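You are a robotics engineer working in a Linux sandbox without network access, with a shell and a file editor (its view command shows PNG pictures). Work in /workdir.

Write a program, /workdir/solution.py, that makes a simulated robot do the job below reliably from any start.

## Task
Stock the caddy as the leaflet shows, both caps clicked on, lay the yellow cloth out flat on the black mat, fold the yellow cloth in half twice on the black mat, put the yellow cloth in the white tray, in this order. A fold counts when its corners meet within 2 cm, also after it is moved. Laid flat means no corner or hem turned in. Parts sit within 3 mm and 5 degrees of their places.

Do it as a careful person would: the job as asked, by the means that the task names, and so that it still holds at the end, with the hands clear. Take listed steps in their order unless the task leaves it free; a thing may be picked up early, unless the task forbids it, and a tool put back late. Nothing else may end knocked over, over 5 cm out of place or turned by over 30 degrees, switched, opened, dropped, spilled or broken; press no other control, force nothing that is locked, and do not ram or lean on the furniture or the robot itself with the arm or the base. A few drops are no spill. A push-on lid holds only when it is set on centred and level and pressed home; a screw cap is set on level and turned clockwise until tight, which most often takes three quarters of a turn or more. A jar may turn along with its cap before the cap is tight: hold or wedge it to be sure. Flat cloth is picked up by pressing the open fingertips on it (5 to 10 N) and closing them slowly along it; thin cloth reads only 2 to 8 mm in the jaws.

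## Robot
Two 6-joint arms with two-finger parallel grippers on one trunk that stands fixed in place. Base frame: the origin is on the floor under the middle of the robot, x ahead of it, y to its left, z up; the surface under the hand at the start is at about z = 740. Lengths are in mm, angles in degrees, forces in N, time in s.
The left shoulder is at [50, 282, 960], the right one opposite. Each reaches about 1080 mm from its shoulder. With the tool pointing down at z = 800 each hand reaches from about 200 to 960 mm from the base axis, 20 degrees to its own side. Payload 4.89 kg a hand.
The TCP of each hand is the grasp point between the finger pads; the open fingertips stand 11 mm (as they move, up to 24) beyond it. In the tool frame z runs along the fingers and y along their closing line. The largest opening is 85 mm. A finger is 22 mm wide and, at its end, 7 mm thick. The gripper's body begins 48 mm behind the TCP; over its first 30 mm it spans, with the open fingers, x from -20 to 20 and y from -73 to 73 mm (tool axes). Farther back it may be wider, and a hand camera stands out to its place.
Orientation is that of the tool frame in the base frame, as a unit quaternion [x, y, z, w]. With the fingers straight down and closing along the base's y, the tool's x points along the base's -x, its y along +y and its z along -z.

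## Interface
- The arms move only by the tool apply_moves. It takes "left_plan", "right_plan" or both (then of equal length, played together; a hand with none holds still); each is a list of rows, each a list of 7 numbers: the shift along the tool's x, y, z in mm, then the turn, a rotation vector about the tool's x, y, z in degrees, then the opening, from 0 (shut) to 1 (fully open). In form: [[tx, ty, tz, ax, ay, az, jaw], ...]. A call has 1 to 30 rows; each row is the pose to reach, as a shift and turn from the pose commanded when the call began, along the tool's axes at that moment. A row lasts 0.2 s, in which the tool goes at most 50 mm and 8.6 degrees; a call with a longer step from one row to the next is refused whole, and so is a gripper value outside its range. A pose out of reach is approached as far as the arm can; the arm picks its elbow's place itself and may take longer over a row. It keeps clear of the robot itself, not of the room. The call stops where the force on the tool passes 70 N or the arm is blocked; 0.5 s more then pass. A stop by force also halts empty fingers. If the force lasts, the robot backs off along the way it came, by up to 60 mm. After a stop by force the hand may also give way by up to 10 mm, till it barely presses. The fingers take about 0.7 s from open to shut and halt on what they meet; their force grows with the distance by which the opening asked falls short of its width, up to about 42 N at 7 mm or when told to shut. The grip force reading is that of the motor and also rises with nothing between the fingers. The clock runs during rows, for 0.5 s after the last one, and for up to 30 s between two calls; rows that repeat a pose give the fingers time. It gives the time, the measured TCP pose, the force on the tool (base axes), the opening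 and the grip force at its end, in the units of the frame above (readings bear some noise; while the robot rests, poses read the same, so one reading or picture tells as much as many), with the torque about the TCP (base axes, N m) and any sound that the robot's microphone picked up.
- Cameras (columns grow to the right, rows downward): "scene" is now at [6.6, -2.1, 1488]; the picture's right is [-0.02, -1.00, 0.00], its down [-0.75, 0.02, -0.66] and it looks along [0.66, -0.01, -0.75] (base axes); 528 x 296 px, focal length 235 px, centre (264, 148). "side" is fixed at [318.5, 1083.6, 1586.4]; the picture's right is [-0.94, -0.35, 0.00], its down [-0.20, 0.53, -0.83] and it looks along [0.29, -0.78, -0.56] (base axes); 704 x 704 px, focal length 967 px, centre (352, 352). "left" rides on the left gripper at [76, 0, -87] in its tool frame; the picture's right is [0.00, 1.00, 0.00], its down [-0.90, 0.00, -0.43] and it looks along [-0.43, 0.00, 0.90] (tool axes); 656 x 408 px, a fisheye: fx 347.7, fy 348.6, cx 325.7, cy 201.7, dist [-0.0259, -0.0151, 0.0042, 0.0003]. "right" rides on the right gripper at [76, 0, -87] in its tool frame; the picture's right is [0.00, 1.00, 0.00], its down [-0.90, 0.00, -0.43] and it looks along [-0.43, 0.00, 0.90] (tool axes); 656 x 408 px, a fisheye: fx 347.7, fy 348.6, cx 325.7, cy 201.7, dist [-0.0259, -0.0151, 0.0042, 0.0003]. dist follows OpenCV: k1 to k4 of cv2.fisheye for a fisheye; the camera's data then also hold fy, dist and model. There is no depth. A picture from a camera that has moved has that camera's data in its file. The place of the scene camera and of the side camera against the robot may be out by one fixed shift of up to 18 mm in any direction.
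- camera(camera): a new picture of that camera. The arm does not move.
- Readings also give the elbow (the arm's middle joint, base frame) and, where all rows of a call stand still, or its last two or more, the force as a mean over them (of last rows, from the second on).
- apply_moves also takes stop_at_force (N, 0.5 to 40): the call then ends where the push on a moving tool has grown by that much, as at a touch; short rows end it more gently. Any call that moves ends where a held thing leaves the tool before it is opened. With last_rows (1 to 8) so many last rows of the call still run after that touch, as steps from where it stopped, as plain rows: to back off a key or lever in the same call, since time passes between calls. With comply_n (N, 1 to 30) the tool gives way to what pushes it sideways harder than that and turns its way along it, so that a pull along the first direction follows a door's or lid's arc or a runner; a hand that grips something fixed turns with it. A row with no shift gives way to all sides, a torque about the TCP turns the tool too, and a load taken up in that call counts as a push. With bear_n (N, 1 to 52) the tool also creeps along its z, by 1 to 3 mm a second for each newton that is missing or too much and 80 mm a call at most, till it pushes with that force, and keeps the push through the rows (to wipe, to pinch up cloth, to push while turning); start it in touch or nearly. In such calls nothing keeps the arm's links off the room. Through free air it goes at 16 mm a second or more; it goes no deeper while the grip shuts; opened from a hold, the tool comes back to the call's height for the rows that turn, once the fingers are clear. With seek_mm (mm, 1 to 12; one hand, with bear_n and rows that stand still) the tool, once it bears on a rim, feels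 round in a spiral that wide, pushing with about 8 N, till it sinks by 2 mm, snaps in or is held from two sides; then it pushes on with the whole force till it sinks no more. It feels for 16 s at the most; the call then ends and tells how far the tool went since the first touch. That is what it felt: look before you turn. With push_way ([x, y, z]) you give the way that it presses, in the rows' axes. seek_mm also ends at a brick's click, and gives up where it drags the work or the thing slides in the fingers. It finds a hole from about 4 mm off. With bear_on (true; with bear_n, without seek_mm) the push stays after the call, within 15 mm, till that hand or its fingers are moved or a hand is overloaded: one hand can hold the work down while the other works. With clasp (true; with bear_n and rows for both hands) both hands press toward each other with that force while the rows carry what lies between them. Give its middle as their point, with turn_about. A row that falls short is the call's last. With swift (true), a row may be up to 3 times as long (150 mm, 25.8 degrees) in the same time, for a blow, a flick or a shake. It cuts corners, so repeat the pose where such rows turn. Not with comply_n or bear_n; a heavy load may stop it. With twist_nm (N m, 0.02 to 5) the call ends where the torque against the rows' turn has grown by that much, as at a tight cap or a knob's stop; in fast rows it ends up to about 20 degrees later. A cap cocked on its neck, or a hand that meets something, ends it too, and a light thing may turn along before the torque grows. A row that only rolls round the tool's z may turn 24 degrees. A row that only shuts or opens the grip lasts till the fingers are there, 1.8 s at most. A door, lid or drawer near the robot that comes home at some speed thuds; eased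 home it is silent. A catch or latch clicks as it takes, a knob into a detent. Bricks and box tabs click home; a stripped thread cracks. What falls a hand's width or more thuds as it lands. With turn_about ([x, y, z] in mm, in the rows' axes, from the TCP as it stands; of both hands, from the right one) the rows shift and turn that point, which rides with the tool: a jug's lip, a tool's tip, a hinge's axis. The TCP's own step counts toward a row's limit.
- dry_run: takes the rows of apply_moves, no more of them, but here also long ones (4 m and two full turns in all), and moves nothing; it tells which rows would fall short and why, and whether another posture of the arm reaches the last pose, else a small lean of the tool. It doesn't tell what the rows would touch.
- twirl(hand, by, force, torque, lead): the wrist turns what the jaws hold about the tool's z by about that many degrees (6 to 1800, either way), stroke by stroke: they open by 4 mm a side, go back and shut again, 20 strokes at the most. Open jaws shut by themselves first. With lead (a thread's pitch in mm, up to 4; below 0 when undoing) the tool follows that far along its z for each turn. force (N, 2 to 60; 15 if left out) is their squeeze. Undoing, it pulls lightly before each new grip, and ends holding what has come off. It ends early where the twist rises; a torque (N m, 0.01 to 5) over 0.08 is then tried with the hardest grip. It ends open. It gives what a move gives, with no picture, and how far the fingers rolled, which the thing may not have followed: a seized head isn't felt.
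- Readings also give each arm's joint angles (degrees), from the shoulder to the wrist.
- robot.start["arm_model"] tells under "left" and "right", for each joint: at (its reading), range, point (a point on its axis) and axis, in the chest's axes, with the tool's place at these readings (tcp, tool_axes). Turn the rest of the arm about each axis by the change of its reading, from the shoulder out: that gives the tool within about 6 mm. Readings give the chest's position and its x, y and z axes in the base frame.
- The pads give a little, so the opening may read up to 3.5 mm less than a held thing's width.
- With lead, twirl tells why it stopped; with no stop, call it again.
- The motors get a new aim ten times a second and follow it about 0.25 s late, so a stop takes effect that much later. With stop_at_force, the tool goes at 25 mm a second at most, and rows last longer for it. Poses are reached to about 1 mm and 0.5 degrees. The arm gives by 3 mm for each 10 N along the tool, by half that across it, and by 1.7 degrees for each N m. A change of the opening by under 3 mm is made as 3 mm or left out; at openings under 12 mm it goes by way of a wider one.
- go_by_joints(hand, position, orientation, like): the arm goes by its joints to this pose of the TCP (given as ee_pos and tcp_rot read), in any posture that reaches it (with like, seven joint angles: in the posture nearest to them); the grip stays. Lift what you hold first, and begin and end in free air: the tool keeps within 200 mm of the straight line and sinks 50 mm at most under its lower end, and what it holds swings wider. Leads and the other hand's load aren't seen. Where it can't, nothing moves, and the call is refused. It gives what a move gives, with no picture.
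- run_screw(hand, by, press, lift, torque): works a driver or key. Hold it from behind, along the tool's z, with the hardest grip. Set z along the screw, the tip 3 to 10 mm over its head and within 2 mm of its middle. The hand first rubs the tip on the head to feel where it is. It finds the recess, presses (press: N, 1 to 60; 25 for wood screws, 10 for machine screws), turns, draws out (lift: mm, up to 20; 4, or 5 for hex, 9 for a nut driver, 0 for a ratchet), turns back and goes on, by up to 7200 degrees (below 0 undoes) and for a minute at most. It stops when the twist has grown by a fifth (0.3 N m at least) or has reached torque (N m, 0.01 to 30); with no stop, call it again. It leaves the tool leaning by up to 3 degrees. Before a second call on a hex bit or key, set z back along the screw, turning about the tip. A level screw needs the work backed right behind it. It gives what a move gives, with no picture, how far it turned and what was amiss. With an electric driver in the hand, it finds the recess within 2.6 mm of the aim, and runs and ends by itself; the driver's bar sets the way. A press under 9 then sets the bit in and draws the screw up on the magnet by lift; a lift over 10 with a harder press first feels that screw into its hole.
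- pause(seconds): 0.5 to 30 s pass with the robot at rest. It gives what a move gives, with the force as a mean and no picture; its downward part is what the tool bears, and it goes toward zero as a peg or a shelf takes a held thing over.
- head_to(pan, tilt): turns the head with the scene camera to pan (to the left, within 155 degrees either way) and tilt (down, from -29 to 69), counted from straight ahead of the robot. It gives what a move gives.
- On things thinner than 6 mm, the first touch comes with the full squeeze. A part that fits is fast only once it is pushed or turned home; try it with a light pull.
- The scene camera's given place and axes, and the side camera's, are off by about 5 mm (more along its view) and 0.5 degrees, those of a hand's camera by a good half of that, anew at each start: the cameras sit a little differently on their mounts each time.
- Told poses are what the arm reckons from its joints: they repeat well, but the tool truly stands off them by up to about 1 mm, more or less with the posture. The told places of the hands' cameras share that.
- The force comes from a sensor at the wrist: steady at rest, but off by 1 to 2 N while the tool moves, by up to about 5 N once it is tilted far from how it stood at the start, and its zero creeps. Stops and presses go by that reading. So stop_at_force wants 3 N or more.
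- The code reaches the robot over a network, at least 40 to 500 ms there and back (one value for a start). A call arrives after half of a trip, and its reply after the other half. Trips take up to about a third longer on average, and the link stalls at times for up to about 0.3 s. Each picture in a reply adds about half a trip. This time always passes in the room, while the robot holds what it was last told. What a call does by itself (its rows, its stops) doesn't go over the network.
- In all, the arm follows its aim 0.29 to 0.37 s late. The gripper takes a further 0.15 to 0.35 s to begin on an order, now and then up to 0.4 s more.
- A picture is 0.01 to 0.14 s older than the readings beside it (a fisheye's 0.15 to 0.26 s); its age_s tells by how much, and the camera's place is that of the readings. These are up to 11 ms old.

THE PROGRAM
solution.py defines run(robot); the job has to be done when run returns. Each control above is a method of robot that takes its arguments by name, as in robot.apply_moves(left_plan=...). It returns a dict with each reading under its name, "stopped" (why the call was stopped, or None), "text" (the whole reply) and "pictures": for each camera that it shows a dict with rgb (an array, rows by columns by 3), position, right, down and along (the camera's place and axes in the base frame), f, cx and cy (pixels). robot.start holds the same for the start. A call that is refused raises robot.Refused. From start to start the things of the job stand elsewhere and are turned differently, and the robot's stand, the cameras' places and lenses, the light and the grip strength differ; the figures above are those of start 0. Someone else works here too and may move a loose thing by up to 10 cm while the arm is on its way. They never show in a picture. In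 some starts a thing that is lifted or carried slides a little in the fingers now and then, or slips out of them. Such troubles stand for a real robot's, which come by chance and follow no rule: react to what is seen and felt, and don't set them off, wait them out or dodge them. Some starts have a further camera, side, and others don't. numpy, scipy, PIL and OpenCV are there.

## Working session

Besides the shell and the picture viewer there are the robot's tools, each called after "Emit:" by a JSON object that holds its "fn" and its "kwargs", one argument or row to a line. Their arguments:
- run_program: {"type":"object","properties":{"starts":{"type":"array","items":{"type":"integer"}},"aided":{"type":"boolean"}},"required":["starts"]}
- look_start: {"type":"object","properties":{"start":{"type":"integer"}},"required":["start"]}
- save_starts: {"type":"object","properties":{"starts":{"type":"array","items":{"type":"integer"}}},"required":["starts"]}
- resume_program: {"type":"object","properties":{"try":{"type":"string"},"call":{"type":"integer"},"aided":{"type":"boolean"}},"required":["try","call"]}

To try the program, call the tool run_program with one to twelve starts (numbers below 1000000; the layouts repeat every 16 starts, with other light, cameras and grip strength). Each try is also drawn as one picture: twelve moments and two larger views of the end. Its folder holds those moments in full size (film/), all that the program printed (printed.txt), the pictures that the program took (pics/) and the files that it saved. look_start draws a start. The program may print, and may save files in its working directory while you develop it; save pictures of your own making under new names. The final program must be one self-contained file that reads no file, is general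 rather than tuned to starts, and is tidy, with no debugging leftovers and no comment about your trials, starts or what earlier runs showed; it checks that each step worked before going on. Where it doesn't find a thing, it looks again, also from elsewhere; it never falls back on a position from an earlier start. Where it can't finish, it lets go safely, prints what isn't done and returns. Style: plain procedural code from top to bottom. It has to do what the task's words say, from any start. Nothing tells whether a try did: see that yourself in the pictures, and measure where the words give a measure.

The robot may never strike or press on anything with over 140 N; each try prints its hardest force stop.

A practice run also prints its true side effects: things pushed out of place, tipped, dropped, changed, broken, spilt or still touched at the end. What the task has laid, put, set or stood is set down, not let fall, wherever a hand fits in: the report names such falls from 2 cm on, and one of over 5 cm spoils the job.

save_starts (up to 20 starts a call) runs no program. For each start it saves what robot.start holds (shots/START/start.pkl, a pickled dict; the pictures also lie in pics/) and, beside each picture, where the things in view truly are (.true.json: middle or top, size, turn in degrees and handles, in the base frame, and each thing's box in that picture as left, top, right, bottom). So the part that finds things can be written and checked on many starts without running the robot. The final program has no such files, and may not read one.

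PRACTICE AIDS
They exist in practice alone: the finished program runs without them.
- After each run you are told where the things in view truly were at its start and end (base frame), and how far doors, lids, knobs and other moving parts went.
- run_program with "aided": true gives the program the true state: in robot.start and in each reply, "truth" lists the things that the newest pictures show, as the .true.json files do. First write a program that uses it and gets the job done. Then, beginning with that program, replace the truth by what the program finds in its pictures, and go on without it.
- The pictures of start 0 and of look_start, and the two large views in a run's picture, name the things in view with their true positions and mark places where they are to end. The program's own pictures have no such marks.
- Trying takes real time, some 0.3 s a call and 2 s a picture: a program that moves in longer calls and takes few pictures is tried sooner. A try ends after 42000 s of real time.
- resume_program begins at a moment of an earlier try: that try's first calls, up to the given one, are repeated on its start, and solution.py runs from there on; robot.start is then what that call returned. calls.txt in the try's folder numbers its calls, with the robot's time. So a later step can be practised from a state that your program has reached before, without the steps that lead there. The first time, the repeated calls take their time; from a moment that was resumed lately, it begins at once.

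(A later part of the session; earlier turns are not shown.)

```bash
cd /workdir && cp solution.py solution_x_e19_backup.py && cp solution_157.py solution.py && wc -l solution.py && python3 -c "import ast;ast.parse(open('solution.py').read());print('ok')" && ls src && diff -rq src src_old13; ls | head -100
```

```text
1761 solution.py
ok
a_head.py
b_motion.py
c_vision.py
d_parts.py
e_caddy.py
f_outline.py
g_handle.py
h_edge.py
i_spread.py
j_fold.py
x_main.py
z_debug.py
M17.pkl
audit.py
build.py
ch.py
crop.py
cs.sh
cz.py
dev.py
e.sh
ed.py
ex.py
fake.py
fs.sh
hp.py
kin.py
last.sh
lg.sh
lib0.py
lst.py
m0.npy
mk.py
mont.py
oc.py
om.py
pics
pk.py
pst.py
pv.py
rs.sh
runs
setv.sh
sh.sh
shots
solution.py
solution_118.py
solution_135.py
solution_157.py
solution_x_e19_backup.py
src
src_old1
src_old10
src_old11
src_old12
src_old13
src_old2
src_old3
src_old4
src_old5
src_old6
src_old7
src_old8
src_old9
stages.py
start0
summ.py
sv.py
t1.py
t10.py
t11.py
t12.py
t13.py
t14.py
t15.py
t16.py
t17.py
t18.py
t19.py
t2.py
t20.py
t21.py
t22.py
t23.py
t24.py
t25.py
t26.py
t27.py
t28.py
t29.py
t3.py
t30.py
t31.py
t32.py
t33.py
t34.py
t35.py
t36.py
t37.py
t4.py
t5.py
t6.py
t7.py
t8.py
t9.py
top.py
tr.py
v
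v16.sh
v18.sh
v19.sh
var.sh
```

```bash
cd /workdir && grep -n "open(\|pickle\|truth\|trace(\|keep(\|imwrite\|np.save\|\.save(" solution.py | head -20; grep -n -i "start [0-9]\|trial\|earlier run\|debug\|TODO" solution.py | head; grep -n "^def \|^class " solution.py | wc -l; sed -n 1,60p solution.py
```

```text
1563:def nearly_open(outline):
1567:def near_hem_is_open(mat, outline):
1569:    return nearly_open(outline) and min(depth_in(outline, point) for point in hem) > -10
1588:    if not (short and nearly_open(outline) and on_the_mat(room["mat"], outline)):
1599:        leeway = min(leeway + 1.25 * nearly_open(outline), 20)
1600:        relaid = not relaid and near_hem_is_open(room["mat"], outline)
1179:    todo, opening = grips, BITE
1181:        if not hover(robot, todo, opening, drop):
1183:        if todo is grips and not all(still_there(look(robot, hand), outline, grip[0]) for hand, grip in grips.items()):
1185:        work_fingers(robot, todo, [*np.linspace(opening, 12, int(opening / 6)), 0, 0, 0, 0], drop)
1186:        go_all(robot, {hand: (pose(hand)[0] + 12 * UP,) for hand in todo}, step=5)
1187:        todo = {hand: (anchor - 8 * outward, outward, yaw) for hand, (anchor, outward, yaw) in todo.items() if not has_cloth(hand)}
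1189:        if not todo:
166
"""Stock the cleaning caddy, then lay the yellow cloth flat, fold it twice and put it in the tray."""
import cv2
import numpy as np
from scipy.optimize import least_squares
from scipy.spatial.transform import Rotation

TABLE = 740.0
MAT = 742.0
UP = np.array([0.0, 0.0, 1.0])
HANDS = ("left", "right")
SIDE = {"left": 1, "right": -1}
ARM_BASE = {hand: np.array([60.0, 420.0 * side]) for hand, side in SIDE.items()}
WRIST_OFFSET = 133.0
FULL = 85.0  # widest opening of the jaws
CAMERA = np.array([76.0, 0.0, -87.0])  # place of a hand's camera in its tool frame

now = {}    # the latest readings
asked = {}  # the opening last asked of each hand, mm
mount = {}  # how each hand's camera sits off its told place: shift in mm, turn in degrees
neutral = {}  # the mat's colour in each hand's camera, which all other colours are judged against


class Stuck(Exception):
    """A step of the job can't be finished."""


# ---------------------------------------------------------------- geometry

def unit(v):
    v = np.asarray(v, float)
    return v / np.maximum(np.linalg.norm(v, axis=-1, keepdims=True), 1e-9)


def length(v):
    return np.linalg.norm(v, axis=-1)


def heading(v):
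    return np.degrees(np.arctan2(v[1], v[0]))


def toward(angle):
    a = np.radians(angle)
    return np.stack([np.cos(a), np.sin(a)], -1)


def wrap(angle, period=360):
    return (angle + period / 2) % period - period / 2


def at(xy, z):
    """Points with the given plan position at height z."""
    xy = np.asarray(xy, float)[..., :2]
    return np.concatenate([xy, np.broadcast_to(z, xy.shape[:-1])[..., None]], -1)


def turn(rotvec):
    return Rotation.from_rotvec(np.array(rotvec, float), degrees=True).as_matrix()
```

```bash
cd /workdir && cat src/i_spread.py
```

```text
# ---------------------------------------------------------------- laying the cloth out

HANG = 320.0  # the height over the mat at which the cloth hangs clear of it
SLACK = 16.0
DIAGONAL = 368.0  # hands that can be farther apart than this hold opposite corners
BACK_TO_BACK = (-90, 90)  # the yaws of the hands with their cameras outward


def inward_at(outline, point):
    inward = unit(outline[length(outline - point) < 70].mean(0) - point)
    return inward if depth_in(outline, point + 40 * inward) > 8 else unit(outline.mean(0) - point)


def middle_of_hem(outline, tries):
    """A point well away from the corners, on a side that leads to a square one. It is another side at each try."""
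    corners = sorted(corners_of(outline), key=lambda corner: abs(corner["angle"] - 90))
    start, way = corners[(tries - 1) // 4 % len(corners)]["index"] if corners else 0, (-1) ** tries
    steps = [(corner["index"] - start) * way % len(outline) for corner in corners]
    return outline[(start + way * min([130] + [step for step in steps if step > 40]) // 2) % len(outline)]


def take_anywhere(robot, room, outline, tries):
    """Take the top layer with the right hand, clear of the corners, which a pinch would crease for good."""
    inward = np.array([inward_at(outline, point) for point in outline])
    awkward = awkwardness(room, "right", outline + 18 * inward)
    wanted = middle_of_hem(outline, tries) if tries else outline[(length(outline - outline.mean(0)) - 3 * awkward).argmax()]
    best = (length(outline - wanted) + 10 * awkward).argmin()
    trace("anywhere", in_mat(room["mat"], outline[best]), awkward[best])
    if awkward[best] > 25:
        return False
    # A fold that stands up can be taken without pressing on what lies under it. Folds stand higher toward the middle.
    places = [{"right": grip_at(room, outline[best] + depth * inward[best], -inward[best])} for depth in (64, 82, 100, 56)]
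    for grips in places[:3]:
        if not (hover(robot, grips, 48, 0) and still_there(look(robot, "right"), outline, outline[best])):
            return False
        jaws(robot, grips, 0)
        shift(robot, "right", 12 * UP, step=5)
        keep("shot", [look(robot, "right")])
        if has_cloth("right"):
            return True
        jaws(robot, grips, 48)
    return pinch(robot, outline, places[3], 0.3)


def tip_near(outline, point):
    """The outline's tip near a point, the way inward from it, and how far it strays from a plain square corner."""
    near = [corner["place"] for corner in corners_of(outline) if length(corner["place"] - point) < 30]
    point = min(near or [point], key=lambda place: length(place - point))
    around = outline[length(outline - point) < 40] - point
    inward = unit(around.mean(0))
    return point, inward, np.abs(np.abs(around @ left_of(inward)) - around @ inward - 3).max() / np.sqrt(2)


def farthest_tip(outline, held, ahead):
    return tip_near(outline, outline[length(outline - held).argmax()])


def hindmost_tip(outline, held, ahead):
    return tip_near(outline, outline[(outline @ ahead + np.maximum(length(outline - held) - CLOTH, 0)).argmin()])


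def open_hem(outline, held, ahead):
    """The straightest stretch that faces the robot, off the farthest tip: its middle, the way inward, and how far it bends."""
    around = np.array([np.roll(outline, -k, 0) for k in range(-16, 17)])
    inward = left_of(unit(around[-1] - around[0]))
    bend = np.abs(((around - outline) * inward).sum(-1)).max(0)
    apart = length(outline - held)
    limits = [50 * (0.45 - inward @ ahead), 215 - apart, apart - 335, 70 - length(outline - outline[apart.argmax()])]
    flaw = 5 * bend + np.maximum(limits, 0).sum(0)
    best = (flaw - 2 * inward @ ahead).argmin()
    return outline[best], inward[best], flaw[best]


def take_trailing(robot, room, hand, holder, find, yaw):
    """Tow a spot that trails behind the holder over the table's edge and take it there. True if the hand then holds it.

    A grip on a spot that lies doubled would crease it, so one that looks flawed is taken only when no better one turns up.
    """
    mat, held, ahead = room["mat"], fingertips(holder)[:2], room["mat"][1][:2, 0]
    go(robot, hand, opening=FULL, settle=1)
    view = look_from(robot, hand, at(on_mat(mat, -120, room["lane"][0] + 30 + 30 * SIDE[hand]), 1100), 0, 15)
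    outline, _ = trace_outline([view], mat[0][:2] - [300, 330], mat[0][:2] + [200, 300])
    keep("outline", ([view], outline))
    if outline is None:
        return False
    point, inward, flaw = find(outline, held, ahead)
    first, by, y = heading(inward), wrap(heading(ahead) - heading(inward)), in_mat(mat, point)[1]
    trace("tip", in_mat(mat, point), length(point - held), by, flaw)
    if abs(by) > 70 or length(point - held) < 165 or awkwardness(room, hand, point + 40 * inward) > 8:
        return False
    if flaw > room["leeway"]:
        room["leeway"] += 0.35
        return False
    edge = on_mat(mat, TABLE_EDGE, np.clip(y, *room["lane"]))
    track = list(zip(np.linspace(point + 40 * inward, edge + (40 - OVERHANG) * ahead, 4), np.linspace(first, first + by, 4)))
    return (tow(robot, outline, {hand: track}, 20, holder)
            and take_by_faces(robot, mat, {hand: tips_at(at(edge, MAT), heading(ahead) + yaw, -TILT * ahead)}, True))


def lay_train(robot, room, hand, yaw, x):
    """Let the cloth hang from one hand and drag it across the mat as far as x, so that it trails out toward the robot."""
    mat, y, side = room["mat"], room["lane"][0] + 26, SIDE[hand]
    near, far = on_mat(mat, -235, y - 85 * side), on_mat(mat, min(x, 870 - mat[0][0]), y + 85 * side)
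    lean = -45 * unit(far - ARM_BASE[hand])
    lift = [(at(pose(hand)[0], 930) + at(lean, 0),), tips_at(at(on_mat(mat, 60, y + 76 * side), MAT + 390), -side * yaw, lean),
            tips_at(at(near, MAT + 390), -side * yaw)]
    drag = [tips_at(at((far + near) / 2, MAT + 140), -side * yaw), tips_at(at(far, MAT + 45), -side * 90, lean / 4)]
    return carry(robot, {hand: lift}, step=35, ease=5, settle=2) and carry(robot, {hand: drag}, ease=2)


def take_from_train(robot, room, hand, holder, find):
    """With the cloth in the holder alone, get a hold for the other hand at its far end. True if that worked."""
    for yaw, x in ((30, 235), (120, 165), (-30, 235), (160, 130), (75, 235)):
        leave_cloth(robot, room["mat"], [hand])
        park(robot, [hand])
        if not lay_train(robot, room, holder, yaw, x):
            break
        if take_trailing(robot, room, hand, holder, find, 90):
            return True
    return False


def between_hands(place, span, yaws, x, z, lean=0.0, toe=0.0):
    """Poses of both hands, side by side ahead of a place on the mat, toed in and leaning back."""
    ahead = heading(place[1][:, 0])
    return {hand: tips_at(at(on_mat(place, x, side * span / 2), MAT + z), ahead - side * toe + yaw, -lean * toward(ahead - side * toe))
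            for (hand, side), yaw in zip(SIDE.items(), yaws)}


def span_now():
    return length(fingertips("left") - fingertips("right"))


def carry_between(robot, place, span, yaws, stations, **options):
    return carry(robot, through([between_hands(place, span, yaws, *station) for station in stations]), **options)


def hang_between(robot, place, yaws):
    """Lift the cloth by both hands, a little slack, and swing it round till it hangs across a place on the mat."""
    left, right = fingertips("left"), fingertips("right")
    first, last = heading(left - right), heading(place[1][:, 1])
    ways = {hand: [] for hand in HANDS}
    for share, z in ((0, 70), (0.25, 180), (0.5, 250), (0.75, 300), (1, HANG)):
        middle = (1 - share) * (left + right)[:2] / 2 + share * place[0][:2]
        across = toward(first + share * wrap(last - first)) * (span_now() / 2 - SLACK / 2 * ramp(share, -0.1, 0.25))
        for hand, yaw in zip(HANDS, yaws):
            yaw = (1 - share) * lean_and_yaw(hand, *pose(hand))[3] + share * (last - 90 + yaw)
            ways[hand].append(tips_at(at(middle + SIDE[hand] * across, MAT + z), yaw))
    return carry(robot, ways, step=35, ease=4)


def draw_out(robot, place, yaws):
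    """Lift the cloth and part the hands till it is taut. Gives how far apart they are then, or 0 if one has lost it."""
    if not hang_between(robot, place, yaws):
        return 0
    carry_between(robot, place, DIAGONAL + 12, yaws, [(0, HANG)], step=3, stop_at_force=3)
    trace("span", span_now())
    return span_now() * all(has_cloth(hand) for hand in HANDS)


def lay_down(robot, place, span, yaws, toe):
    """Lay the cloth that hangs by two corners down toward the robot, and slip the fingers out from under them."""
    far = CLOTH / 2
    stations = [(far + 60, 310, 20, toe / 2), (far + 60, 290, 20, toe / 2), (90 - far, 45, 25, toe), (15 - far, 12, TILT, toe)]
    if carry_between(robot, place, span, yaws, stations, ease=3):
        keep("shot", [look(robot, hand) for hand in HANDS])
        jaws(robot, HANDS, 22)
        go_through(robot, {hand: [(pose(hand)[0] - at(back * unit(pose(hand)[1][:2, 2]), -up),) for back, up in ((24, 3), (30, 25))]
                           for hand in HANDS}, step=8)


def take_next_corner(robot, room, hand, holder, yaws, x, askew):
    """Drag the cloth away from the robot by both hands; then one of them lets go and takes the corner that trails.

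    Behind hands that hold the ends of a diagonal two corners trail as one, so the hand then only lets go.
    """
    mat = room["mat"]
    course = at(on_mat(mat, x, room["lane"][0] + 20), MAT), turn(askew * UP) @ mat[1]
    drag = [(-190, 310), (-190, 255), (-60, 90), (115, 60, -askew / 2)]
    span = draw_out(robot, room["middle"], yaws)
    if not (span and carry_between(robot, course, 0.93 * span, yaws, drag, ease=3)):
        return False
    leave_cloth(robot, mat, [hand])
    return span < DIAGONAL and take_trailing(robot, room, hand, holder, hindmost_tip, -90 * SIDE[hand])


def open_out(robot, room):
    """From the right hand's hold on any part of the cloth, get hold of two corners and lay it down by them.

    What trails farthest behind one hand is a corner. What then trails behind both is a neighbour of that corner.
    The first corner may be twisted, so the left hand changes over to the second one's other neighbour.
    After a miss it goes on from the hold that is left.
    """
    for _ in range(6):
        if not has_cloth("left") and not (has_cloth("right") and take_from_train(robot, room, "left", "right", farthest_tip)):
            return
        if not has_cloth("right") and not take_from_train(robot, room, "right", "left", open_hem):
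            return
        if (take_next_corner(robot, room, "right", "left", (0, 0), -45, 0)
                and take_next_corner(robot, room, "left", "right", (0, 90), -5, -25)
                and 0 < draw_out(robot, room["middle"], (-90, -90)) < CLOTH):
            lay_down(robot, room["middle"], span_now() - 4, (-90, -90), 45)
            return


def nearly_open(outline):
    return area_of(outline) > 0.8 * CLOTH ** 2 and sides_of(quad_of(outline)).min() > CLOTH - 25


def near_hem_is_open(mat, outline):
    hem = np.linspace(*quad_toward(outline, mat[1][:2, 0])[:2], 20)
    return nearly_open(outline) and min(depth_in(outline, point) for point in hem) > -10


def stroke_out(robot, room, outline, corner):
    """Sweep the fingertips close over the cloth toward a corner that stands up or is turned over."""
    hand, other = HANDS if corner[1] > 0 else HANDS[::-1]
    outward, run_up = unit(corner - outline.mean(0)), 38 - 2 * depth_in(outline, corner)
    grip = grip_at(room, corner - run_up * outward - 7 * left_of(outward), left_of(outward), 0)
    park(robot, [other])
    if hover(robot, {hand: grip}, 14, 0) and still_there(look(robot, hand), outline, corner):
        press_cloth(robot, [hand], 5)
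        shift(robot, hand, 4 * UP)
        shift(robot, hand, at((run_up - 10) * outward, 0), step=5, stop_at_force=5)


def smooth_corners(robot, room):
    """Let go of the cloth and, if it lies nearly open, stroke out the corners that fall short. Gives its outline."""
    outline = stand_back(robot, room["mat"])
    short = [corner for corner in quad_of(outline) if -40 < depth_in(outline, corner) < -6]
    if not (short and nearly_open(outline) and on_the_mat(room["mat"], outline)):
        return outline
    for corner in short:
        trace("stroke", corner)
        stroke_out(robot, room, outline, corner)
    return stand_back(robot, room["mat"])


def spread_cloth(robot, room, outline):
    """Work on the cloth till it lies flat on the mat. Gives its outline."""
    relaid, leeway = False, 11.75
    while not (lies_flat(outline, leeway) and on_the_mat(room["mat"], outline)):
        leeway = min(leeway + 1.25 * nearly_open(outline), 20)
        relaid = not relaid and near_hem_is_open(room["mat"], outline)
        if relaid:
            trace("DO hem")
            if take_at_edge(robot, room, outline) is not None and hang_between(robot, room["middle"], BACK_TO_BACK):
                lay_down(robot, room["middle"], span_now() + SLACK, BACK_TO_BACK, 0)
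        elif room["tries"] < 12:
            trace("DO open")
            if take_anywhere(robot, room, outline, room["tries"]):
                open_out(robot, room)
            room["tries"] += 1
        else:
            raise Stuck("the cloth could not be laid out flat")
        outline = smooth_corners(robot, room)
    return outline


def stand_back(robot, mat):
    """Let go of the cloth and see how it lies."""
    leave_cloth(robot, mat, HANDS)
    park(robot, ["left"])
    return see_cloth(robot, mat)
```

```bash
cd /workdir && cat src/g_handle.py; cat x_e19.py; cat v19.sh; cat build.py
```

```text
# ---------------------------------------------------------------- handling the cloth

TRAY_HALF = 102.5
TRAY_RIM = 764.0
BITE = 42.0  # how much cloth a pinch gathers into the jaws


def tray_pattern(xy):
    out = outside_box(xy, TRAY_HALF, TRAY_HALF)
    return np.where((out > -30) & (out < 12), -np.sign(out), 0)


def tray_in(views, near):
    """The middle of the tray's rim and its axes, or None if the views don't show it near that place."""
    spot, yaw, score = match_plan(views, "white", TRAY_RIM, near - 280, near + 280, tray_pattern, 170, range(-44, 46, 2), 3)
    trace("tray", spot, yaw, score)
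    return (at(spot, TRAY_RIM), turn(UP * yaw)) if score > 0.5 else None


def find_tray(robot, mat):
    for x, y in ((-70, -365), (-130, -440), (20, -300)):
        spot = on_mat(mat, x, y)
        for _ in range(2):
            rise(robot, ["right"], 900)
            tray = tray_in([look_from(robot, "right", at(spot, 1120), 0, 22)], spot)
            if tray is None:
                break
            if length(tray[0][:2] - spot) < 50:
                return tray
            spot = tray[0][:2]
    raise Stuck("the white tray was not found")


def off_caddy(room, points):
    return outside_box(in_mat(room["caddy"], points), *CADDY_HALF)


def awkwardness(room, hand, points):
    """How far points lie out of a hand's reach, off the table or too near to what stands on it."""
    x, y = in_mat(room["mat"], points).T
    off_rim = np.abs(outside_box(in_mat(room["tray"], points), TRAY_HALF, TRAY_HALF))
    limits = [overreach(hand, at(points, 840)), -MAT_HALF[0] + 12 - x, x - np.where(y > -330, 220, 300), -480 - y,
              4 * (30 - off_rim), 4 * (60 - off_caddy(room, points))]
    return np.maximum(limits, 0).sum(0)


def fingertips(hand):
    place, axes = pose(hand)
    return place + axes[:, 2] * tip(0)


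def tips_at(point, yaw, lean=(0.0, 0.0)):
    """The pose with the shut fingertips at a point and the hand leaning toward lean, whose length is in degrees."""
    axes = turn(at(left_of(np.asarray(lean, float)), 0)) @ down(yaw)
    return point - axes[:, 2] * tip(0), axes


def grip_at(room, anchor, outward, liked=50):
    """A way to set the fingers on the cloth: the inner one at anchor, the outer one outward of it, and the yaw."""
    yaw = liked + wrap(heading(outward) + 90 - liked, 180)
    room_for_camera = [off_caddy(room, anchor + 20 * outward + side * CAMERA[0] * toward(yaw)) for side in (-1, 1)]
    return anchor, outward, yaw + 180 * (room_for_camera[0] < min(35, room_for_camera[1]))


def stance(grip, opening, z, drop):
    """The goal that has the inner fingertip over the grip's anchor at height z, and the outer one lower by drop."""
    anchor, outward, yaw = grip
    axes = tips_at(np.zeros(3), yaw, outward * np.degrees(drop / max(opening + 7, 23)))[1]
    return at(anchor, z) - axes[:, 2] * tip(opening) + axes[:, 1] * np.sign(axes[:2, 1] @ outward) * opening / 2, axes, opening


def hover(robot, grips, opening, drop):
    """Bring the fingers down to just over the cloth. True if nothing was in the way."""
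    high = 900 if any(length(pose(hand)[0][:2] - grip[0]) > 90 for hand, grip in grips.items()) else 830
    rise(robot, grips, high)
    ways = {hand: [stance(grip, opening, z, drop) for z in (high - 25, high - 35, MAT + 50)] for hand, grip in grips.items()}
    if not go_through(robot, ways, settle=1):
        return False
    go_all(robot, {hand: stance(grip, opening, MAT + 12, drop) for hand, grip in grips.items()}, step=5, stop_at_force=6)
    return all(pose(hand)[0][2] - tip(opening) < MAT + 18 for hand in grips)


def press_cloth(robot, hands, force):
    """Bear on the cloth till the fingertips have flattened it and sink no further."""
    for rows in (9, 4, 4, 4, 4):
        before = {hand: pose(hand)[0][2] for hand in hands}
        play(robot, {hand: [(*pose(hand), asked[hand])] * rows for hand in hands}, bear_n=force)
        if all(before[hand] - pose(hand)[0][2] < 0.6 and now[hand + "_force"][2] > force / 2 for hand in hands):
            break


def work_fingers(robot, grips, openings, drop):
    """Press the fingers on the cloth and take them through these openings, while the inner ones stay in their places."""
    first = openings[0]
    press_cloth(robot, grips, 7)
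    levels = {hand: pose(hand)[0][2] - stance(grip, first, 0, drop)[0][2] for hand, grip in grips.items()}
    trace("levels", np.array(list(levels.values())) - MAT)
    play(robot, {hand: [stance(grip, opening, levels[hand], drop) for opening in openings] for hand, grip in grips.items()}, bear_n=7)


def has_cloth(hand):
    return asked[hand] == 0 and now[hand + "_width"] > 0.1


def pinch(robot, outline, grips, drop=0.5):
    """Gather the cloth outward of each anchor into the jaws. True if all hands then hold it."""
    todo, opening = grips, BITE
    for _ in range(2):
        if not hover(robot, todo, opening, drop):
            return False
        if todo is grips and not all(still_there(look(robot, hand), outline, grip[0]) for hand, grip in grips.items()):
            return False
        work_fingers(robot, todo, [*np.linspace(opening, 12, int(opening / 6)), 0, 0, 0, 0], drop)
        go_all(robot, {hand: (pose(hand)[0] + 12 * UP,) for hand in todo}, step=5)
        keep("shot", [look(robot, hand) for hand in todo])
        todo = {hand: (anchor - 8 * outward, outward, yaw) for hand, (anchor, outward, yaw) in todo.items() if not has_cloth(hand)}
        opening += 12
        if not todo:
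            break
    return all(has_cloth(hand) for hand in grips)


def lift_off(robot, hands, z=830):
    """Raise open hands clear of the cloth. Cloth that drops off a finger stops the move, which is then taken up again."""
    for _ in range(3):
        if rise(robot, hands, z, step=20):
            break


def through(stations):
    """The way of each hand through stations that give the goals of all."""
    return {hand: [station[hand] for station in stations] for hand in stations[0]}


def carry(robot, ways, **options):
    """Take the cloth through way points. True if the hands got there and still hold it."""
    return go_through(robot, ways, **options) and all(has_cloth(hand) for hand in ways)


def leave_cloth(robot, mat, hands):
    """Bring whatever cloth these hands may hold down to the table, open them and lift them clear."""
    shut = [hand for hand in hands if asked[hand] == 0]
    if shut:
        over_table = {hand: pose(hand)[0] + mat[1][:, 0] * max(0, -195 - in_mat(mat, fingertips(hand))[0]) for hand in shut}
        go_all(robot, {hand: (at(place, min(place[2], 860)),) for hand, place in over_table.items()}, ease=2)
        go_all(robot, {hand: (at(place, min(place[2], 790)),) for hand, place in over_table.items()}, step=5, stop_at_force=5)
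        jaws(robot, shut, 50)
    lift_off(robot, hands, 900)
def T_(robot, cam="right"):
    return {t["name"]: t for t in robot.camera(camera=cam)["truth"]}
def run(robot):
    note(robot.start)
    for hand in HANDS: asked[hand] = FULL
    T = T_(robot); k = np.array(T["yellow cloth"]["own_corners"]); i = k[:, 2].argmax()
    room = dict(caddy=(np.array([624., 347, 758]), turn(UP * -39)))
    ideal = (k[i - 1] + k[(i + 1) % 4] - k[i - 2])[:2]; outward = unit(ideal - k[i - 2][:2]); hand = "right"
    def show(w):
        t = T_(robot)["yellow cloth"]; c = np.array(t["own_corners"])
        trace("REL", w, (c - k).round().astype(int).tolist(), "z", c[:, 2] - 743, "diag %.0f" % length((c[i] - c[i - 2])[:2]), t["lies_open"], now[hand + "_width"])
    show("start")
    hinge, far, lean, back, low, *waits = VARIANT
    spot = k[i][:2] + (5 - hinge) * outward
    grip = grip_at(room, spot - 22 * outward, outward, 0); yaw = grip[2]
    hover(robot, {hand: grip}, 44, 0)
    press_cloth(robot, [hand], 5)
    level = pose(hand)[0][2] - tip(44)
    play(robot, {hand: [(at(spot, level + 3 + tip(w)), down(yaw), w) for w in (44, 36, 28, 20, 12, 0, 0, 0, 0)]})
    show("pinched")
    def way(*S): return go_through(robot, {hand: [tips_at(at(spot + x * outward, level + z), yaw, l * outward) for x, z, l in S]}, step=15, settle=2)
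    way((-15, 28, 0), (-0.7 * far, 28, lean), (-far, low, lean))
    [note(robot.pause(seconds=s)) for s in waits]; show("over")
    way((-0.7 * far, 28, lean), (-15, 28, back), (4, 9, back))
    jaws(robot, [hand], 16)
    go_through(robot, {hand: [(pose(hand)[0] + at(22 * outward, 8),), (pose(hand)[0] + at(26 * outward, 40),)]}, step=8)
    go(robot, hand, at(spot, 860), down(yaw), settle=2)
    show("end")

VARIANT = (17, 95, 35, 45, 6, 30, 30)
#!/bin/bash
sed -i "s/^VARIANT = .*/VARIANT = ($1)/" x_e19.py; python3 build.py x_e19.py >/dev/null
import glob,sys,re
final='final' in sys.argv
fs=sorted(glob.glob('src/[a-x]_*.py'))
s=''.join(open(f).read() for f in fs)
for a in sys.argv[1:]:
    if a.endswith('.py'): s+='\n\n'+open(a).read()
if final: s=''.join(l for l in s.splitlines(True) if not re.match(r'\s*(trace|keep)\(',l))
if "lean" in sys.argv: s="".join(l for l in s.splitlines(True) if not re.match(r"\s*keep\(.shot",l))
if not final: s+=open('src/z_debug.py').read()
compile(s,'s','exec'); open('solution.py','w').write(s); print(len(s.splitlines()),'lines')
```

```bash
cd /workdir && cat src/j_fold.py src/x_main.py src/z_debug.py; cat src/f_outline.py
```

```text
# ---------------------------------------------------------------- folding and putting away

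# Where a corner comes to lie from the left and the right fingertips that let it go: ahead (besides the overhang) and left.
FIRST_LANDING = (6, 14), (1, -6)
SECOND_LANDING = (1, 17), (3, -19)


def corner_at(robot, hand, guess, outward):
    """Where a corner of the cloth lies by now, as the camera of a hand near it shows."""
    outline, _ = trace_outline([look(robot, hand)], guess - 70, guess + 70, MAT + 1)
    if outline is None:
        return guess
    corner = outline[(outline @ outward).argmax()]
    trace("corner", hand, corner, corner - guess)
    return corner if length(corner - guess) < 35 else guess


def fold_in_half(robot, room, outline):
    """One side goes over onto the opposite one. Past the top of the arc, each hand takes aim at its own corner."""
    quad = take_at_edge(robot, room, outline)
    if quad is None:
        return
    way, span = left_of(unit(quad[2] - quad[3])), span_now()
    starts = np.array([fingertips(hand)[:2] for hand in HANDS])
    overhang = TABLE_EDGE - in_mat(room["mat"], quad[:2])[:, :1]
    landing = overhang * way + np.array(FIRST_LANDING if span > 220 else SECOND_LANDING) @ [way, left_of(way)]
    outward = np.array([side * left_of(way) for side in SIDE.values()])

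    def arc(corners, angles):
        ends = corners - landing
        stations = []
        for a in angles:
            left, right = (starts + ends - np.cos(a) * (ends - starts)) / 2
            apart = min(length(left - right), span + 7 * (span > 220))
            middle = (left + right) / 2 if span > 220 else left + apart / 2 * unit(right - left)
            stations.append(side_by_side(at(middle, MAT + 11 + 70 * np.sin(a)), heading(left - right) - 90, np.interp(a, [0.7, 2.6], [TILT, -15]), apart))
        return carry(robot, through(stations), step=25, ease=2, settle=1)

    if arc(quad[:1:-1], np.linspace(0.35, 2.1, 6)):
        corners = np.array([corner_at(robot, *aim) for aim in zip(HANDS, quad[:1:-1], way + outward)])
        if arc(corners, np.linspace(2.45, np.pi, 3)):
            keep("shot", [look(robot, "right")])
            jaws(robot, HANDS, 45)


def over_tray(tray, x, z):
    """Poses of both hands over the tray, leaning toward the robot as their reach needs and their shoulders allow."""
    for lean in (25, 30, 20, 35, 15, 40, 10, 45, 5, 50, 0, 55, 60):
        poses = side_by_side(at(on_mat(tray, x, 0), MAT + z), heading(tray[1][:, 0]), lean)
        if not cramped(poses) and all(overreach(hand, place, axes[:, 2]) < 0 for hand, (place, axes) in poses.items()):
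            return poses
    raise Stuck("the white tray is out of reach")


def hang_over_tray(robot, room):
    """Lift the cloth and bring it over the tray, wherever that is by then. True if it hangs there."""
    mat = room["mat"]
    held = (fingertips("left") + fingertips("right")) / 2
    lift = [side_by_side(held + mat[1] @ [x, 0, z], heading(mat[1][:, 0]), lean) for x, z, lean in ((25, 70, 25), (100, 175, 15))]
    if not carry(robot, through(lift), step=25, ease=3):
        return False
    keep("shot", [look(robot, hand) for hand in HANDS])
    for _ in range(3):
        if not carry(robot, through([over_tray(room["tray"], 30, 185)]), step=25, ease=4, settle=2):
            return False
        before = room["tray"]
        room["tray"] = tray_in([look(robot, hand) for hand in HANDS], before[0][:2]) or before
        if length(room["tray"][0] - before[0]) < 15:
            break
    return True


def put_away(robot, room, outline):
    """Take the folded cloth by its hems, let it hang, and lay it into the tray with its crease first."""
    room["tray"] = find_tray(robot, room["mat"])
    if take_at_edge(robot, room, outline) is not None and hang_over_tray(robot, room):
        laying = [over_tray(room["tray"], x, z) for x, z in ((74, 160), (74, 120), (8, 82), (-25, 44), (-37, 14))]
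        if carry(robot, through(laying), step=15, ease=3):
            jaws(robot, HANDS, 36)
            away = [room["tray"][1] @ [x, 0, z] for x, z in ((-20, 3), (-30, 30), (-10, 90))]
            go_through(robot, {hand: [(pose(hand)[0] + step,) for step in away] for hand in HANDS}, step=10)


def in_tray(tray, outline):
    return outside_box(in_mat(tray, outline), TRAY_HALF, TRAY_HALF).max() < -1


def fold_and_put_away(robot, mat, caddy):
    """Each step is judged by how the cloth lies after it. After a spoilt one the cloth is laid out afresh."""
    lane = lane_of(mat)
    middle = at(on_mat(mat, np.clip(620 - mat[0][0], -60, 45), lane[0] + 20), MAT), mat[1]
    room = dict(mat=mat, caddy=caddy, tray=find_tray(robot, mat), lane=lane, middle=middle, tries=0, leeway=6.0)
    outline, folds = see_cloth(robot, mat), 0
    for _ in range(24):
        if folds == 0:
            outline = spread_cloth(robot, room, outline)
        trace("DO", ["fold1", "fold2", "tray"][folds])
        if folds < 2:
            fold_in_half(robot, room, outline)
        else:
            put_away(robot, room, outline)
        outline = stand_back(robot, mat)
        if folds < 2 and lies_folded(outline, folds + 1) and on_the_mat(mat, outline):
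            folds += 1
        elif not (folds and lies_folded(outline, folds)):
            folds = 0
        elif in_tray(room["tray"], outline):
            return
    raise Stuck("the cloth could not be folded and put in the tray")


# ---------------------------------------------------------------- the job

def empty_hands(robot, mat):
    """Set down whatever the hands hold and take them clear."""
    if any(holds(name) for name in PARTS):
        spot = on_mat(mat, *FREE_SPOT)
        rise(robot, ["left"], 940)
        go(robot, "left", at(spot, 940))
        come_down(robot, at(spot, MAT + 25), CARRY)
        let_go(robot)
    leave_cloth(robot, mat, [hand for hand in HANDS if has_cloth(hand)])
    park(robot, HANDS)


def run(robot):
    note(robot.start)
    for hand in HANDS:
        asked[hand], mount[hand] = FULL, np.zeros(6)
    mat, undone = None, ["stocking the caddy", "laying out the cloth, folding it and putting it in the tray"]
    try:
        park(robot, ["right"])
        mat = find_mat(robot, "left")
        caddy = stock_caddy(robot, mat)
        undone.pop(0)
        park(robot, ["left"])
        find_mat(robot, "right")
        fold_and_put_away(robot, mat, caddy)
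        print("Done.")
    except (Stuck, robot.Refused) as trouble:
        print("Stopped: %s. Not done: %s." % (trouble, "; ".join(undone)))
    try:
        empty_hands(robot, mat)
    except robot.Refused as trouble:
        print("The hands could not be taken clear:", trouble)


import pickle as _pk, time as _time, sys as _sys
np.set_printoptions(precision=2, suppress=True, linewidth=220)
_log = []
_n = [0]
_C = []
def _w(*a):
    with open('log.txt', 'a') as f: f.write(' '.join('%.2f' % x if isinstance(x, (float, np.floating)) else str(x).replace('\n', '') for x in a) + '\n')
def trace(*a): _w('  #', *a)
def keep(name, obj):
    if name == 'outline' and _C:
        c = np.array(_C[0]['own_corners']); _w('  # TRUE', c.astype(int).tolist(), _C[0]['lies_open'], _C[0]['top_z'], 'CENTRE', *((obj[1].min(0) + obj[1].max(0)) / 2 if obj[1] is not None else (0, 0)), 'gaps', sorted(round(float(length(c[i] - c[j]))) for i in range(4) for j in range(i)))
    if name == 'outline' and obj[1] is not None:
        views, o = obj; c = (o.min(0) + o.max(0)) / 2; g = at(plan_grid(c - 230, c + 230, 1.0)[:460, :460], MAT + 2)
        w = [shown(v, g) * unit(v['position'] - g)[..., 2] ** 16 + 1e-12 for v in views]
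        im = (sum(a[..., None] * sample(v['rgb'], project(v, g)) for a, v in zip(w, views)) / sum(w)[..., None]).astype(np.uint8)
        for p in o[::3]: cv2.circle(im, tuple(np.round(p - c + 230).astype(int)[::-1].tolist()), 0, (255, 0, 0), -1)
        cv2.imwrite('o%03d.png' % _n[0], im[::-1, ::-1, ::-1])
_T0 = _time.time()
LIMIT = 9000
class _Spy:
    def __init__(self, robot): self.r = robot; self.start = robot.start; self.Refused = robot.Refused; self.T = {}
    def __getattr__(self, name):
        f = getattr(self.r, name)
        def call(**k):
            if _time.time() - _T0 > LIMIT: raise Stuck('time')
            t0 = _time.time(); r = f(**k); _n[0] += 1
            fr = _sys._getframe(1); names = []
            while fr and fr.f_code.co_name != 'run': names.append(fr.f_code.co_name); fr = fr.f_back
            who = '/'.join([n for n in names if n not in ('play', 'go_all', 'go', 'look', 'look_from')][:2][::-1])
            if name == 'camera':
                p = r['pictures'][k['camera']]
                _pk.dump((dict(p, rgb=None), r.get('truth'), {a: b for a, b in now.items() if a not in ('pictures', 'arm_model')}, dict(mount), dict(neutral)), open('%03d_%s.pkl' % (_n[0], k['camera']), 'wb'))
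                new = []
                for t in r.get('truth') or []:
                    if t['name'] == 'yellow cloth': _C[:] = [t]; v = (np.array(t['own_corners']).astype(int).tolist(), t['lies_open'], t['top_z'])
                    elif 'tilt' in t: v = ([int(x) for x in t['centre']], t['tilt'])
                    else: continue
                    if self.T.get(t['name']) != v: new.append((t['name'], *v))
                    self.T[t['name']] = v
                _w(_n[0], 'CAM', k['camera'], who, *new)
            elif name != 'dry_run':
                hs = [h for h in HANDS if h + '_plan' in k] or HANDS
                _w(_n[0], who, len(k.get(hs[0] + '_plan', [])), 't%.0f' % r['time_s'], '%.0fs' % (_time.time() - t0),
                   *['%s %s F%s w%s g%.0f' % (h[0], r[h + '_ee_pos'], [round(x) for x in r[h + '_force']], r[h + '_width'], r[h + '_finger_force']) for h in hs],
                   (r['stopped'] or '')[11:75], r.get('heard', ''), *[a[:40] for a in r if 'approached' in a or 'meet' in a])
            return r
        return call
_run = run
def run(robot):
    t0 = _time.time()
    _run(_Spy(robot))
    _w('real time', _time.time() - t0)


# ---------------------------------------------------------------- seeing the cloth

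CLOTH = 290.0  # the length of its sides


def left_of(v):
    return np.stack([-v[..., 1], v[..., 0]], -1)


def area_of(outline):
    return cv2.contourArea(np.float32(outline), True)


def depth_in(outline, point):
    """How far a point lies inside an outline; negative outside."""
    return cv2.pointPolygonTest(np.float32(outline), (float(point[0]), float(point[1])), True)


def trace_outline(views, low, high, z=MAT + 2):
    """The cloth's outline in plan, anticlockwise with a point every 2 mm, and whether all of it was in view."""
    grid = at(plan_grid(low, high, 1.5), z)
    seen = sum(shown(view, grid) for view in views)
    weights = [shown(view, grid) * unit(view["position"] - grid)[..., 2] ** 16 for view in views]
    yellow = sum(w * colour_at(view, "yellow", grid) for w, view in zip(weights, views)) / (sum(weights) + 1e-12)
    blobs = cv2.findContours(np.uint8(cv2.GaussianBlur(yellow, (0, 0), 0.7).T > 0.5), cv2.RETR_EXTERNAL, cv2.CHAIN_APPROX_NONE)[0]
    cells = max(blobs, key=cv2.contourArea)[:, 0] if blobs else None
    if cells is None or cv2.contourArea(cells) < 900:
        return None, False
    whole = (cv2.erode(np.uint8(seen > 0.5), np.ones((7, 7)))[tuple(cells.T)] == 0).sum() < 4
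    points = np.mean([np.roll(grid[tuple(cells.T)][:, :2], k, 0) for k in (-1, 0, 1)], 0)
    points = points if area_of(points) > 0 else points[::-1]
    along = np.r_[0, np.cumsum(length(np.diff(points, axis=0)))]
    return np.transpose([np.interp(np.arange(0, along[-1], 2), along, column) for column in points.T]), whole


def see_cloth(robot, mat, hand="right"):
    """The cloth's outline, from as many views as it takes to see all of it."""
    views, outline = [], None
    for x, y, pitch in ((-170, 50 * SIDE[hand], 5), (-10, 70 * SIDE[hand], 0), (50, -330, -12), (-170, -330, 5), (-60, 150, -10)):
        if hand == "right" or y > -200:
            rise(robot, [hand], 900)
            views.append(look_from(robot, hand, at(on_mat(mat, x, y), 1170), 0, pitch))
            outline, whole = trace_outline(views, mat[0][:2] - [330, 600], mat[0][:2] + [560, 450])
            if whole and len(views) > 1:
                break
    if outline is None:
        raise Stuck("the yellow cloth was not found")
    trace("outline", len(views), whole, area_of(outline) / CLOTH ** 2, in_mat(mat, outline).min(0), in_mat(mat, outline).max(0))
    keep("outline", (views, outline))
    return outline


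def corners_of(outline):
    """The outline's sharp corners: their index, place, the ways of the sides before and after, and their angle."""
    before, after = np.roll(outline, 18, 0) - outline, np.roll(outline, -18, 0) - outline
    angles = (heading(before.T) - heading(after.T)) % 360
    sharpest = angles <= np.min([np.roll(angles, k) for k in range(-12, 13)], 0)
    corners = []
    for i in np.flatnonzero(sharpest & (angles < 128)):
        sides = [outline[(i + way * np.arange(6, 31)) % len(outline)] for way in (-1, 1)]
        back, ahead = (unit(side[-8:].mean(0) - side[:8].mean(0)) for side in sides)
        corners.append(dict(index=i, place=outline[i], back=back, ahead=ahead, angle=(heading(back) - heading(ahead)) % 360))
    return corners


def stretch_of(outline, first, last):
    return outline[np.arange(first, first + (last - first) % len(outline) + 1) % len(outline)]


def quad_of(outline):
    """The corners, anticlockwise, of the four-sided figure whose sides best follow the outline."""
    corners = cv2.boxPoints(cv2.minAreaRect(np.float32(outline))).astype(float)
    corners = corners if area_of(corners) > 0 else corners[::-1]
    ends = [length(outline - corner).argmin() for corner in corners]
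    lines = []
    for k in range(4):
        side = stretch_of(outline, ends[k], ends[(k + 1) % 4])
        if len(side) < 20:
            return corners
        way, point = cv2.fitLine(np.float32(side[4:-4]), cv2.DIST_HUBER, 0, 0.01, 0.01).reshape(2, 2)
        lines.append(np.r_[left_of(way), -left_of(way) @ point])
    meets = np.cross(np.roll(lines, 1, 0), lines)
    return meets[:, :2] / meets[:, 2:] if np.abs(meets[:, 2]).min() > 0.5 else corners


def quad_toward(outline, way):
    """The outline's four corners, anticlockwise, beginning with the two that lie farthest back along a way."""
    quad = quad_of(outline)
    return np.roll(quad, -((quad + np.roll(quad, -1, 0)) @ way).argmin(), 0)


def sides_of(quad):
    return length(np.roll(quad, -1, 0) - quad)


def turned_in(outline):
    """How far the worst corner or hem falls short of the outline's four-sided figure."""
    quad = quad_of(outline)
    hems = np.linspace(quad, np.roll(quad, -1, 0), 21)[4:-4].reshape(-1, 2)
    trace("flat?", area_of(outline) / CLOTH ** 2, sides_of(quad), max(-depth_in(outline, p) for p in hems), np.array([-depth_in(outline, p) for p in quad]))
    return max(-depth_in(outline, point) for point in [*quad, *hems])


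def on_the_mat(mat, outline):
    return outside_box(in_mat(mat, outline), *MAT_HALF).max() < -3


def lies_flat(outline, leeway):
    """Whether the whole cloth is spread out, with no corner or hem turned in. A tip that curls up looks a little short."""
    return turned_in(outline) < leeway and area_of(outline) > 0.96 * CLOTH ** 2 and sides_of(quad_of(outline)).min() > CLOTH - leeway


def lies_folded(outline, folds):
    """Whether the outline is that of the cloth folded in half so often. Layers that are askew make it too large."""
    quad = quad_of(outline)
    halves = CLOTH / 2 + 3
    surplus = np.sort(sides_of(quad)) - [halves, halves, *[CLOTH if folds == 1 else halves] * 2]
    ragged = max(abs(depth_in(quad, point)) for point in outline)
    blunt = max(-depth_in(outline, corner) for corner in quad)
    trace("folded?", folds, surplus, ragged, blunt)
    return -20 < surplus.min() and surplus.max() < 18 and ragged < 16 and blunt < 20


def still_there(view, outline, place):
    """Whether the cloth near a place still lies as the outline has it."""
    spots = plan_grid(place[:2] - 70, place[:2] + 71, 10).reshape(-1, 2)
    depths = np.array([depth_in(outline, spot) for spot in spots])
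    telling = (np.abs(depths) > 12) & (shown(view, at(spots, MAT)) > 0.9)
    agree = ((colour_at(view, "yellow", at(spots, MAT)) > 0.4) == (depths > 0))[telling]
    trace("still there", agree.mean(), len(agree))
    return agree.sum() >= 0.8 * len(agree)
```

```bash
cd /workdir && cat t37.py; cat t35.py; ls runs | tail -40; cat lg.sh; cat pv.py
```

```text
import glob,re,sys,numpy as np
R=[]
for d in sorted(glob.glob('runs/*_start*')):
    n=int(d[5:].split('_')[0])
    if n<int(sys.argv[1]): continue
    try: L=open(d+'/log.txt').read().splitlines()
    except: continue
    M=[l for l in L if l.startswith('  # mat')]
    if not M or not any('DO fold1' in l for l in L): continue
    m=np.array(list(map(float,re.search(r'\[([^]]*)\]',M[0])[1].split())))[:2]; a=np.radians(float(M[0].split(']')[1].split()[0]))
    F=np.array([[np.cos(a),np.sin(a)],[-np.sin(a),np.cos(a)]])
    c=None; tips=[]
    for i,l in enumerate(L):
        if '# TRUE' in l: c=np.array(eval(re.search(r'TRUE (\[\[.*?\]\])',l)[1]),float)
        if '# tip' in l:
            p=m+np.array(list(map(float,re.search(r'\[([^]]*)\]',l)[1].split())))@F; dist,by,flaw=map(float,l.split(']')[1].split())
            taken=any('take_by_faces' in x for x in L[i:i+14]) and 'hover' in ' '.join(L[i+1:i+3])
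            e=np.sort(np.linalg.norm(c[:,:2]-p,axis=1)); num=[x for x in L[:i] if x[:1].isdigit()][-1].split()[0]
            tips.append((flaw,e[0],e[1],taken,num))
    gap=max(np.linalg.norm(c[i]-c[j]) for i in range(4) for j in range(i))
    R.append((d,gap,tips,sum('DO open' in l for l in L)))
print(len(R),'runs', sum(r[1]>20 for r in R))
T=np.array([t[:4] for r in R for t in r[2]])
for lo,hi in ((0,2.5),(2.5,3.5),(3.5,4.5),(4.5,5.5),(5.5,7),(7,9),(9,12),(12,99)):
    s=T[(T[:,0]>=lo)&(T[:,0]<hi)]
    print(lo,hi,len(s),'true',(s[:,1]<10).sum(),'near',((s[:,1]>=10)&(s[:,1]<45)).sum(),'far',(s[:,1]>=45).sum(),'taken near',(s[:,3]*(s[:,1]>=10)*(s[:,1]<45)).sum())
for d,gap,tips,o in R:
    bad=[(t[4],round(t[0],1),round(t[1])) for t in tips if t[3] and 10<=t[1]<45]
    if gap>19 or bad: print(d[5:],int(d.split('start')[1])%16,'gap',round(gap),'opens',o,'grabs',sum(t[3] for t in tips),bad)
import glob,re,sys,numpy as np
out=[]
for d in sorted(sum([glob.glob('runs/%s*'%a) for a in sys.argv[1:]],[]),key=lambda d:int(d.split('start')[1])%16):
    do=None; last={}; before={}; c=None; edge={}; tq=''; zs={}
    for l in open(d+'/log.txt'):
        if '# DO' in l: do=l.split()[2]; before[do]=c
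        if '# TRUE' in l: c=np.array(eval(re.search(r'TRUE (\[\[.*?\]\])',l)[1]),float); last[do]=c
        if '# edge' in l and do not in edge: edge[do]=l.split(']')[1].strip()
        if 'tow/press' in l and do not in zs or 'tow/press' in l and zs[do][1]: zs[do]=([round(eval(p)[2]-759.3,1) for p in re.findall(r' [lr] (\[.*?\])',l)],True)
        if ' tow/go' in l and do in zs: zs[do]=(zs[do][0],False)
    if 'tray' not in last: continue
    f0,f1,f2,f3=before['fold1'],before['fold2'],before['tray'],last['tray']
    near=np.argsort(f0[:,0])[:2]; far=np.argsort(f0[:,0])[2:]
    nl,nr=sorted(near,key=lambda i:-f0[i,1]); fl,fr=sorted(far,key=lambda i:-f0[i,1])
    o=[fr,nr,nl,fl]; a=(f2[o]-f2[fr]); a=np.c_[-a[:,1],a[:,0],a[:,2]]; b=f3[o]-f3[fr]
    if abs(b).max()>50: continue
    u=(f1[nl]-f1[fl])[:2]*[-1,1]; v=(f1[nr]-f1[fr])[:2]*[-1,-1]
    F=lambda v:'%3d %3d'%tuple(v[:2])
    print(d[14:],'%2d'%(int(d[14:])%16),'f1: 2-1',F(v),' 3-4',F(u),'| strip: 2-1',F(a[1,:2]-v),' 3-4',F((a[2]-a[3])[:2]-u),'| quarter:',' ;'.join(F(x) for x in np.diff(b-a,axis=0)),'|',edge['tray'],zs['tray'][0])
    out.append([a,b])
np.save('/tmp/AB.npy',out)
145_start1022
146_start1022
147_start1022
148_start1022
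149_start1022
150_start1014
151_start1014
152_start1014
153_start1014
154_start1014
155_start1014
156_start400
156_start401
156_start402
156_start403
156_start405
156_start406
156_start407
156_start408
156_start412
156_start413
156_start414
156_start415
157_start1024
157_start1025
157_start1026
157_start1027
157_start1028
157_start1029
157_start1030
157_start1031
157_start1032
157_start1033
157_start1034
157_start1035
158_start1035
159_start1035
160_start1035
161_start1035
162_start1035
#!/bin/bash
# lg.sh dir from to [pattern]
awk -v a=$2 -v b=$3 '/^[0-9]/{n=$1} n>=a&&n<=b' runs/$1/log.txt | grep -E "${4:-yellow|#|jaws|left the|real}" | sed -E "s/\('(cleaning|screen|dusting|swab|spray|battery|bit|pick|leaflet|black|teal)[^)]*\) ?//g; s/\('yellow cloth', //; s/, /,/g; s/\.[0-9]([],])/\1/g" | cut -c1-150
import sys,glob,cv2,numpy as np
fs=sorted(glob.glob('runs/%s_*/pics/*_right.png'%sys.argv[1]))[-int(sys.argv[2]):]
ims=[cv2.resize(np.uint8(np.clip((cv2.imread(f)[90:330,208:448]/255)**.7*290,0,255)),(400,400),interpolation=cv2.INTER_CUBIC) for f in fs]
cv2.imwrite('v/a.png',np.hstack(ims)); print(fs)
```

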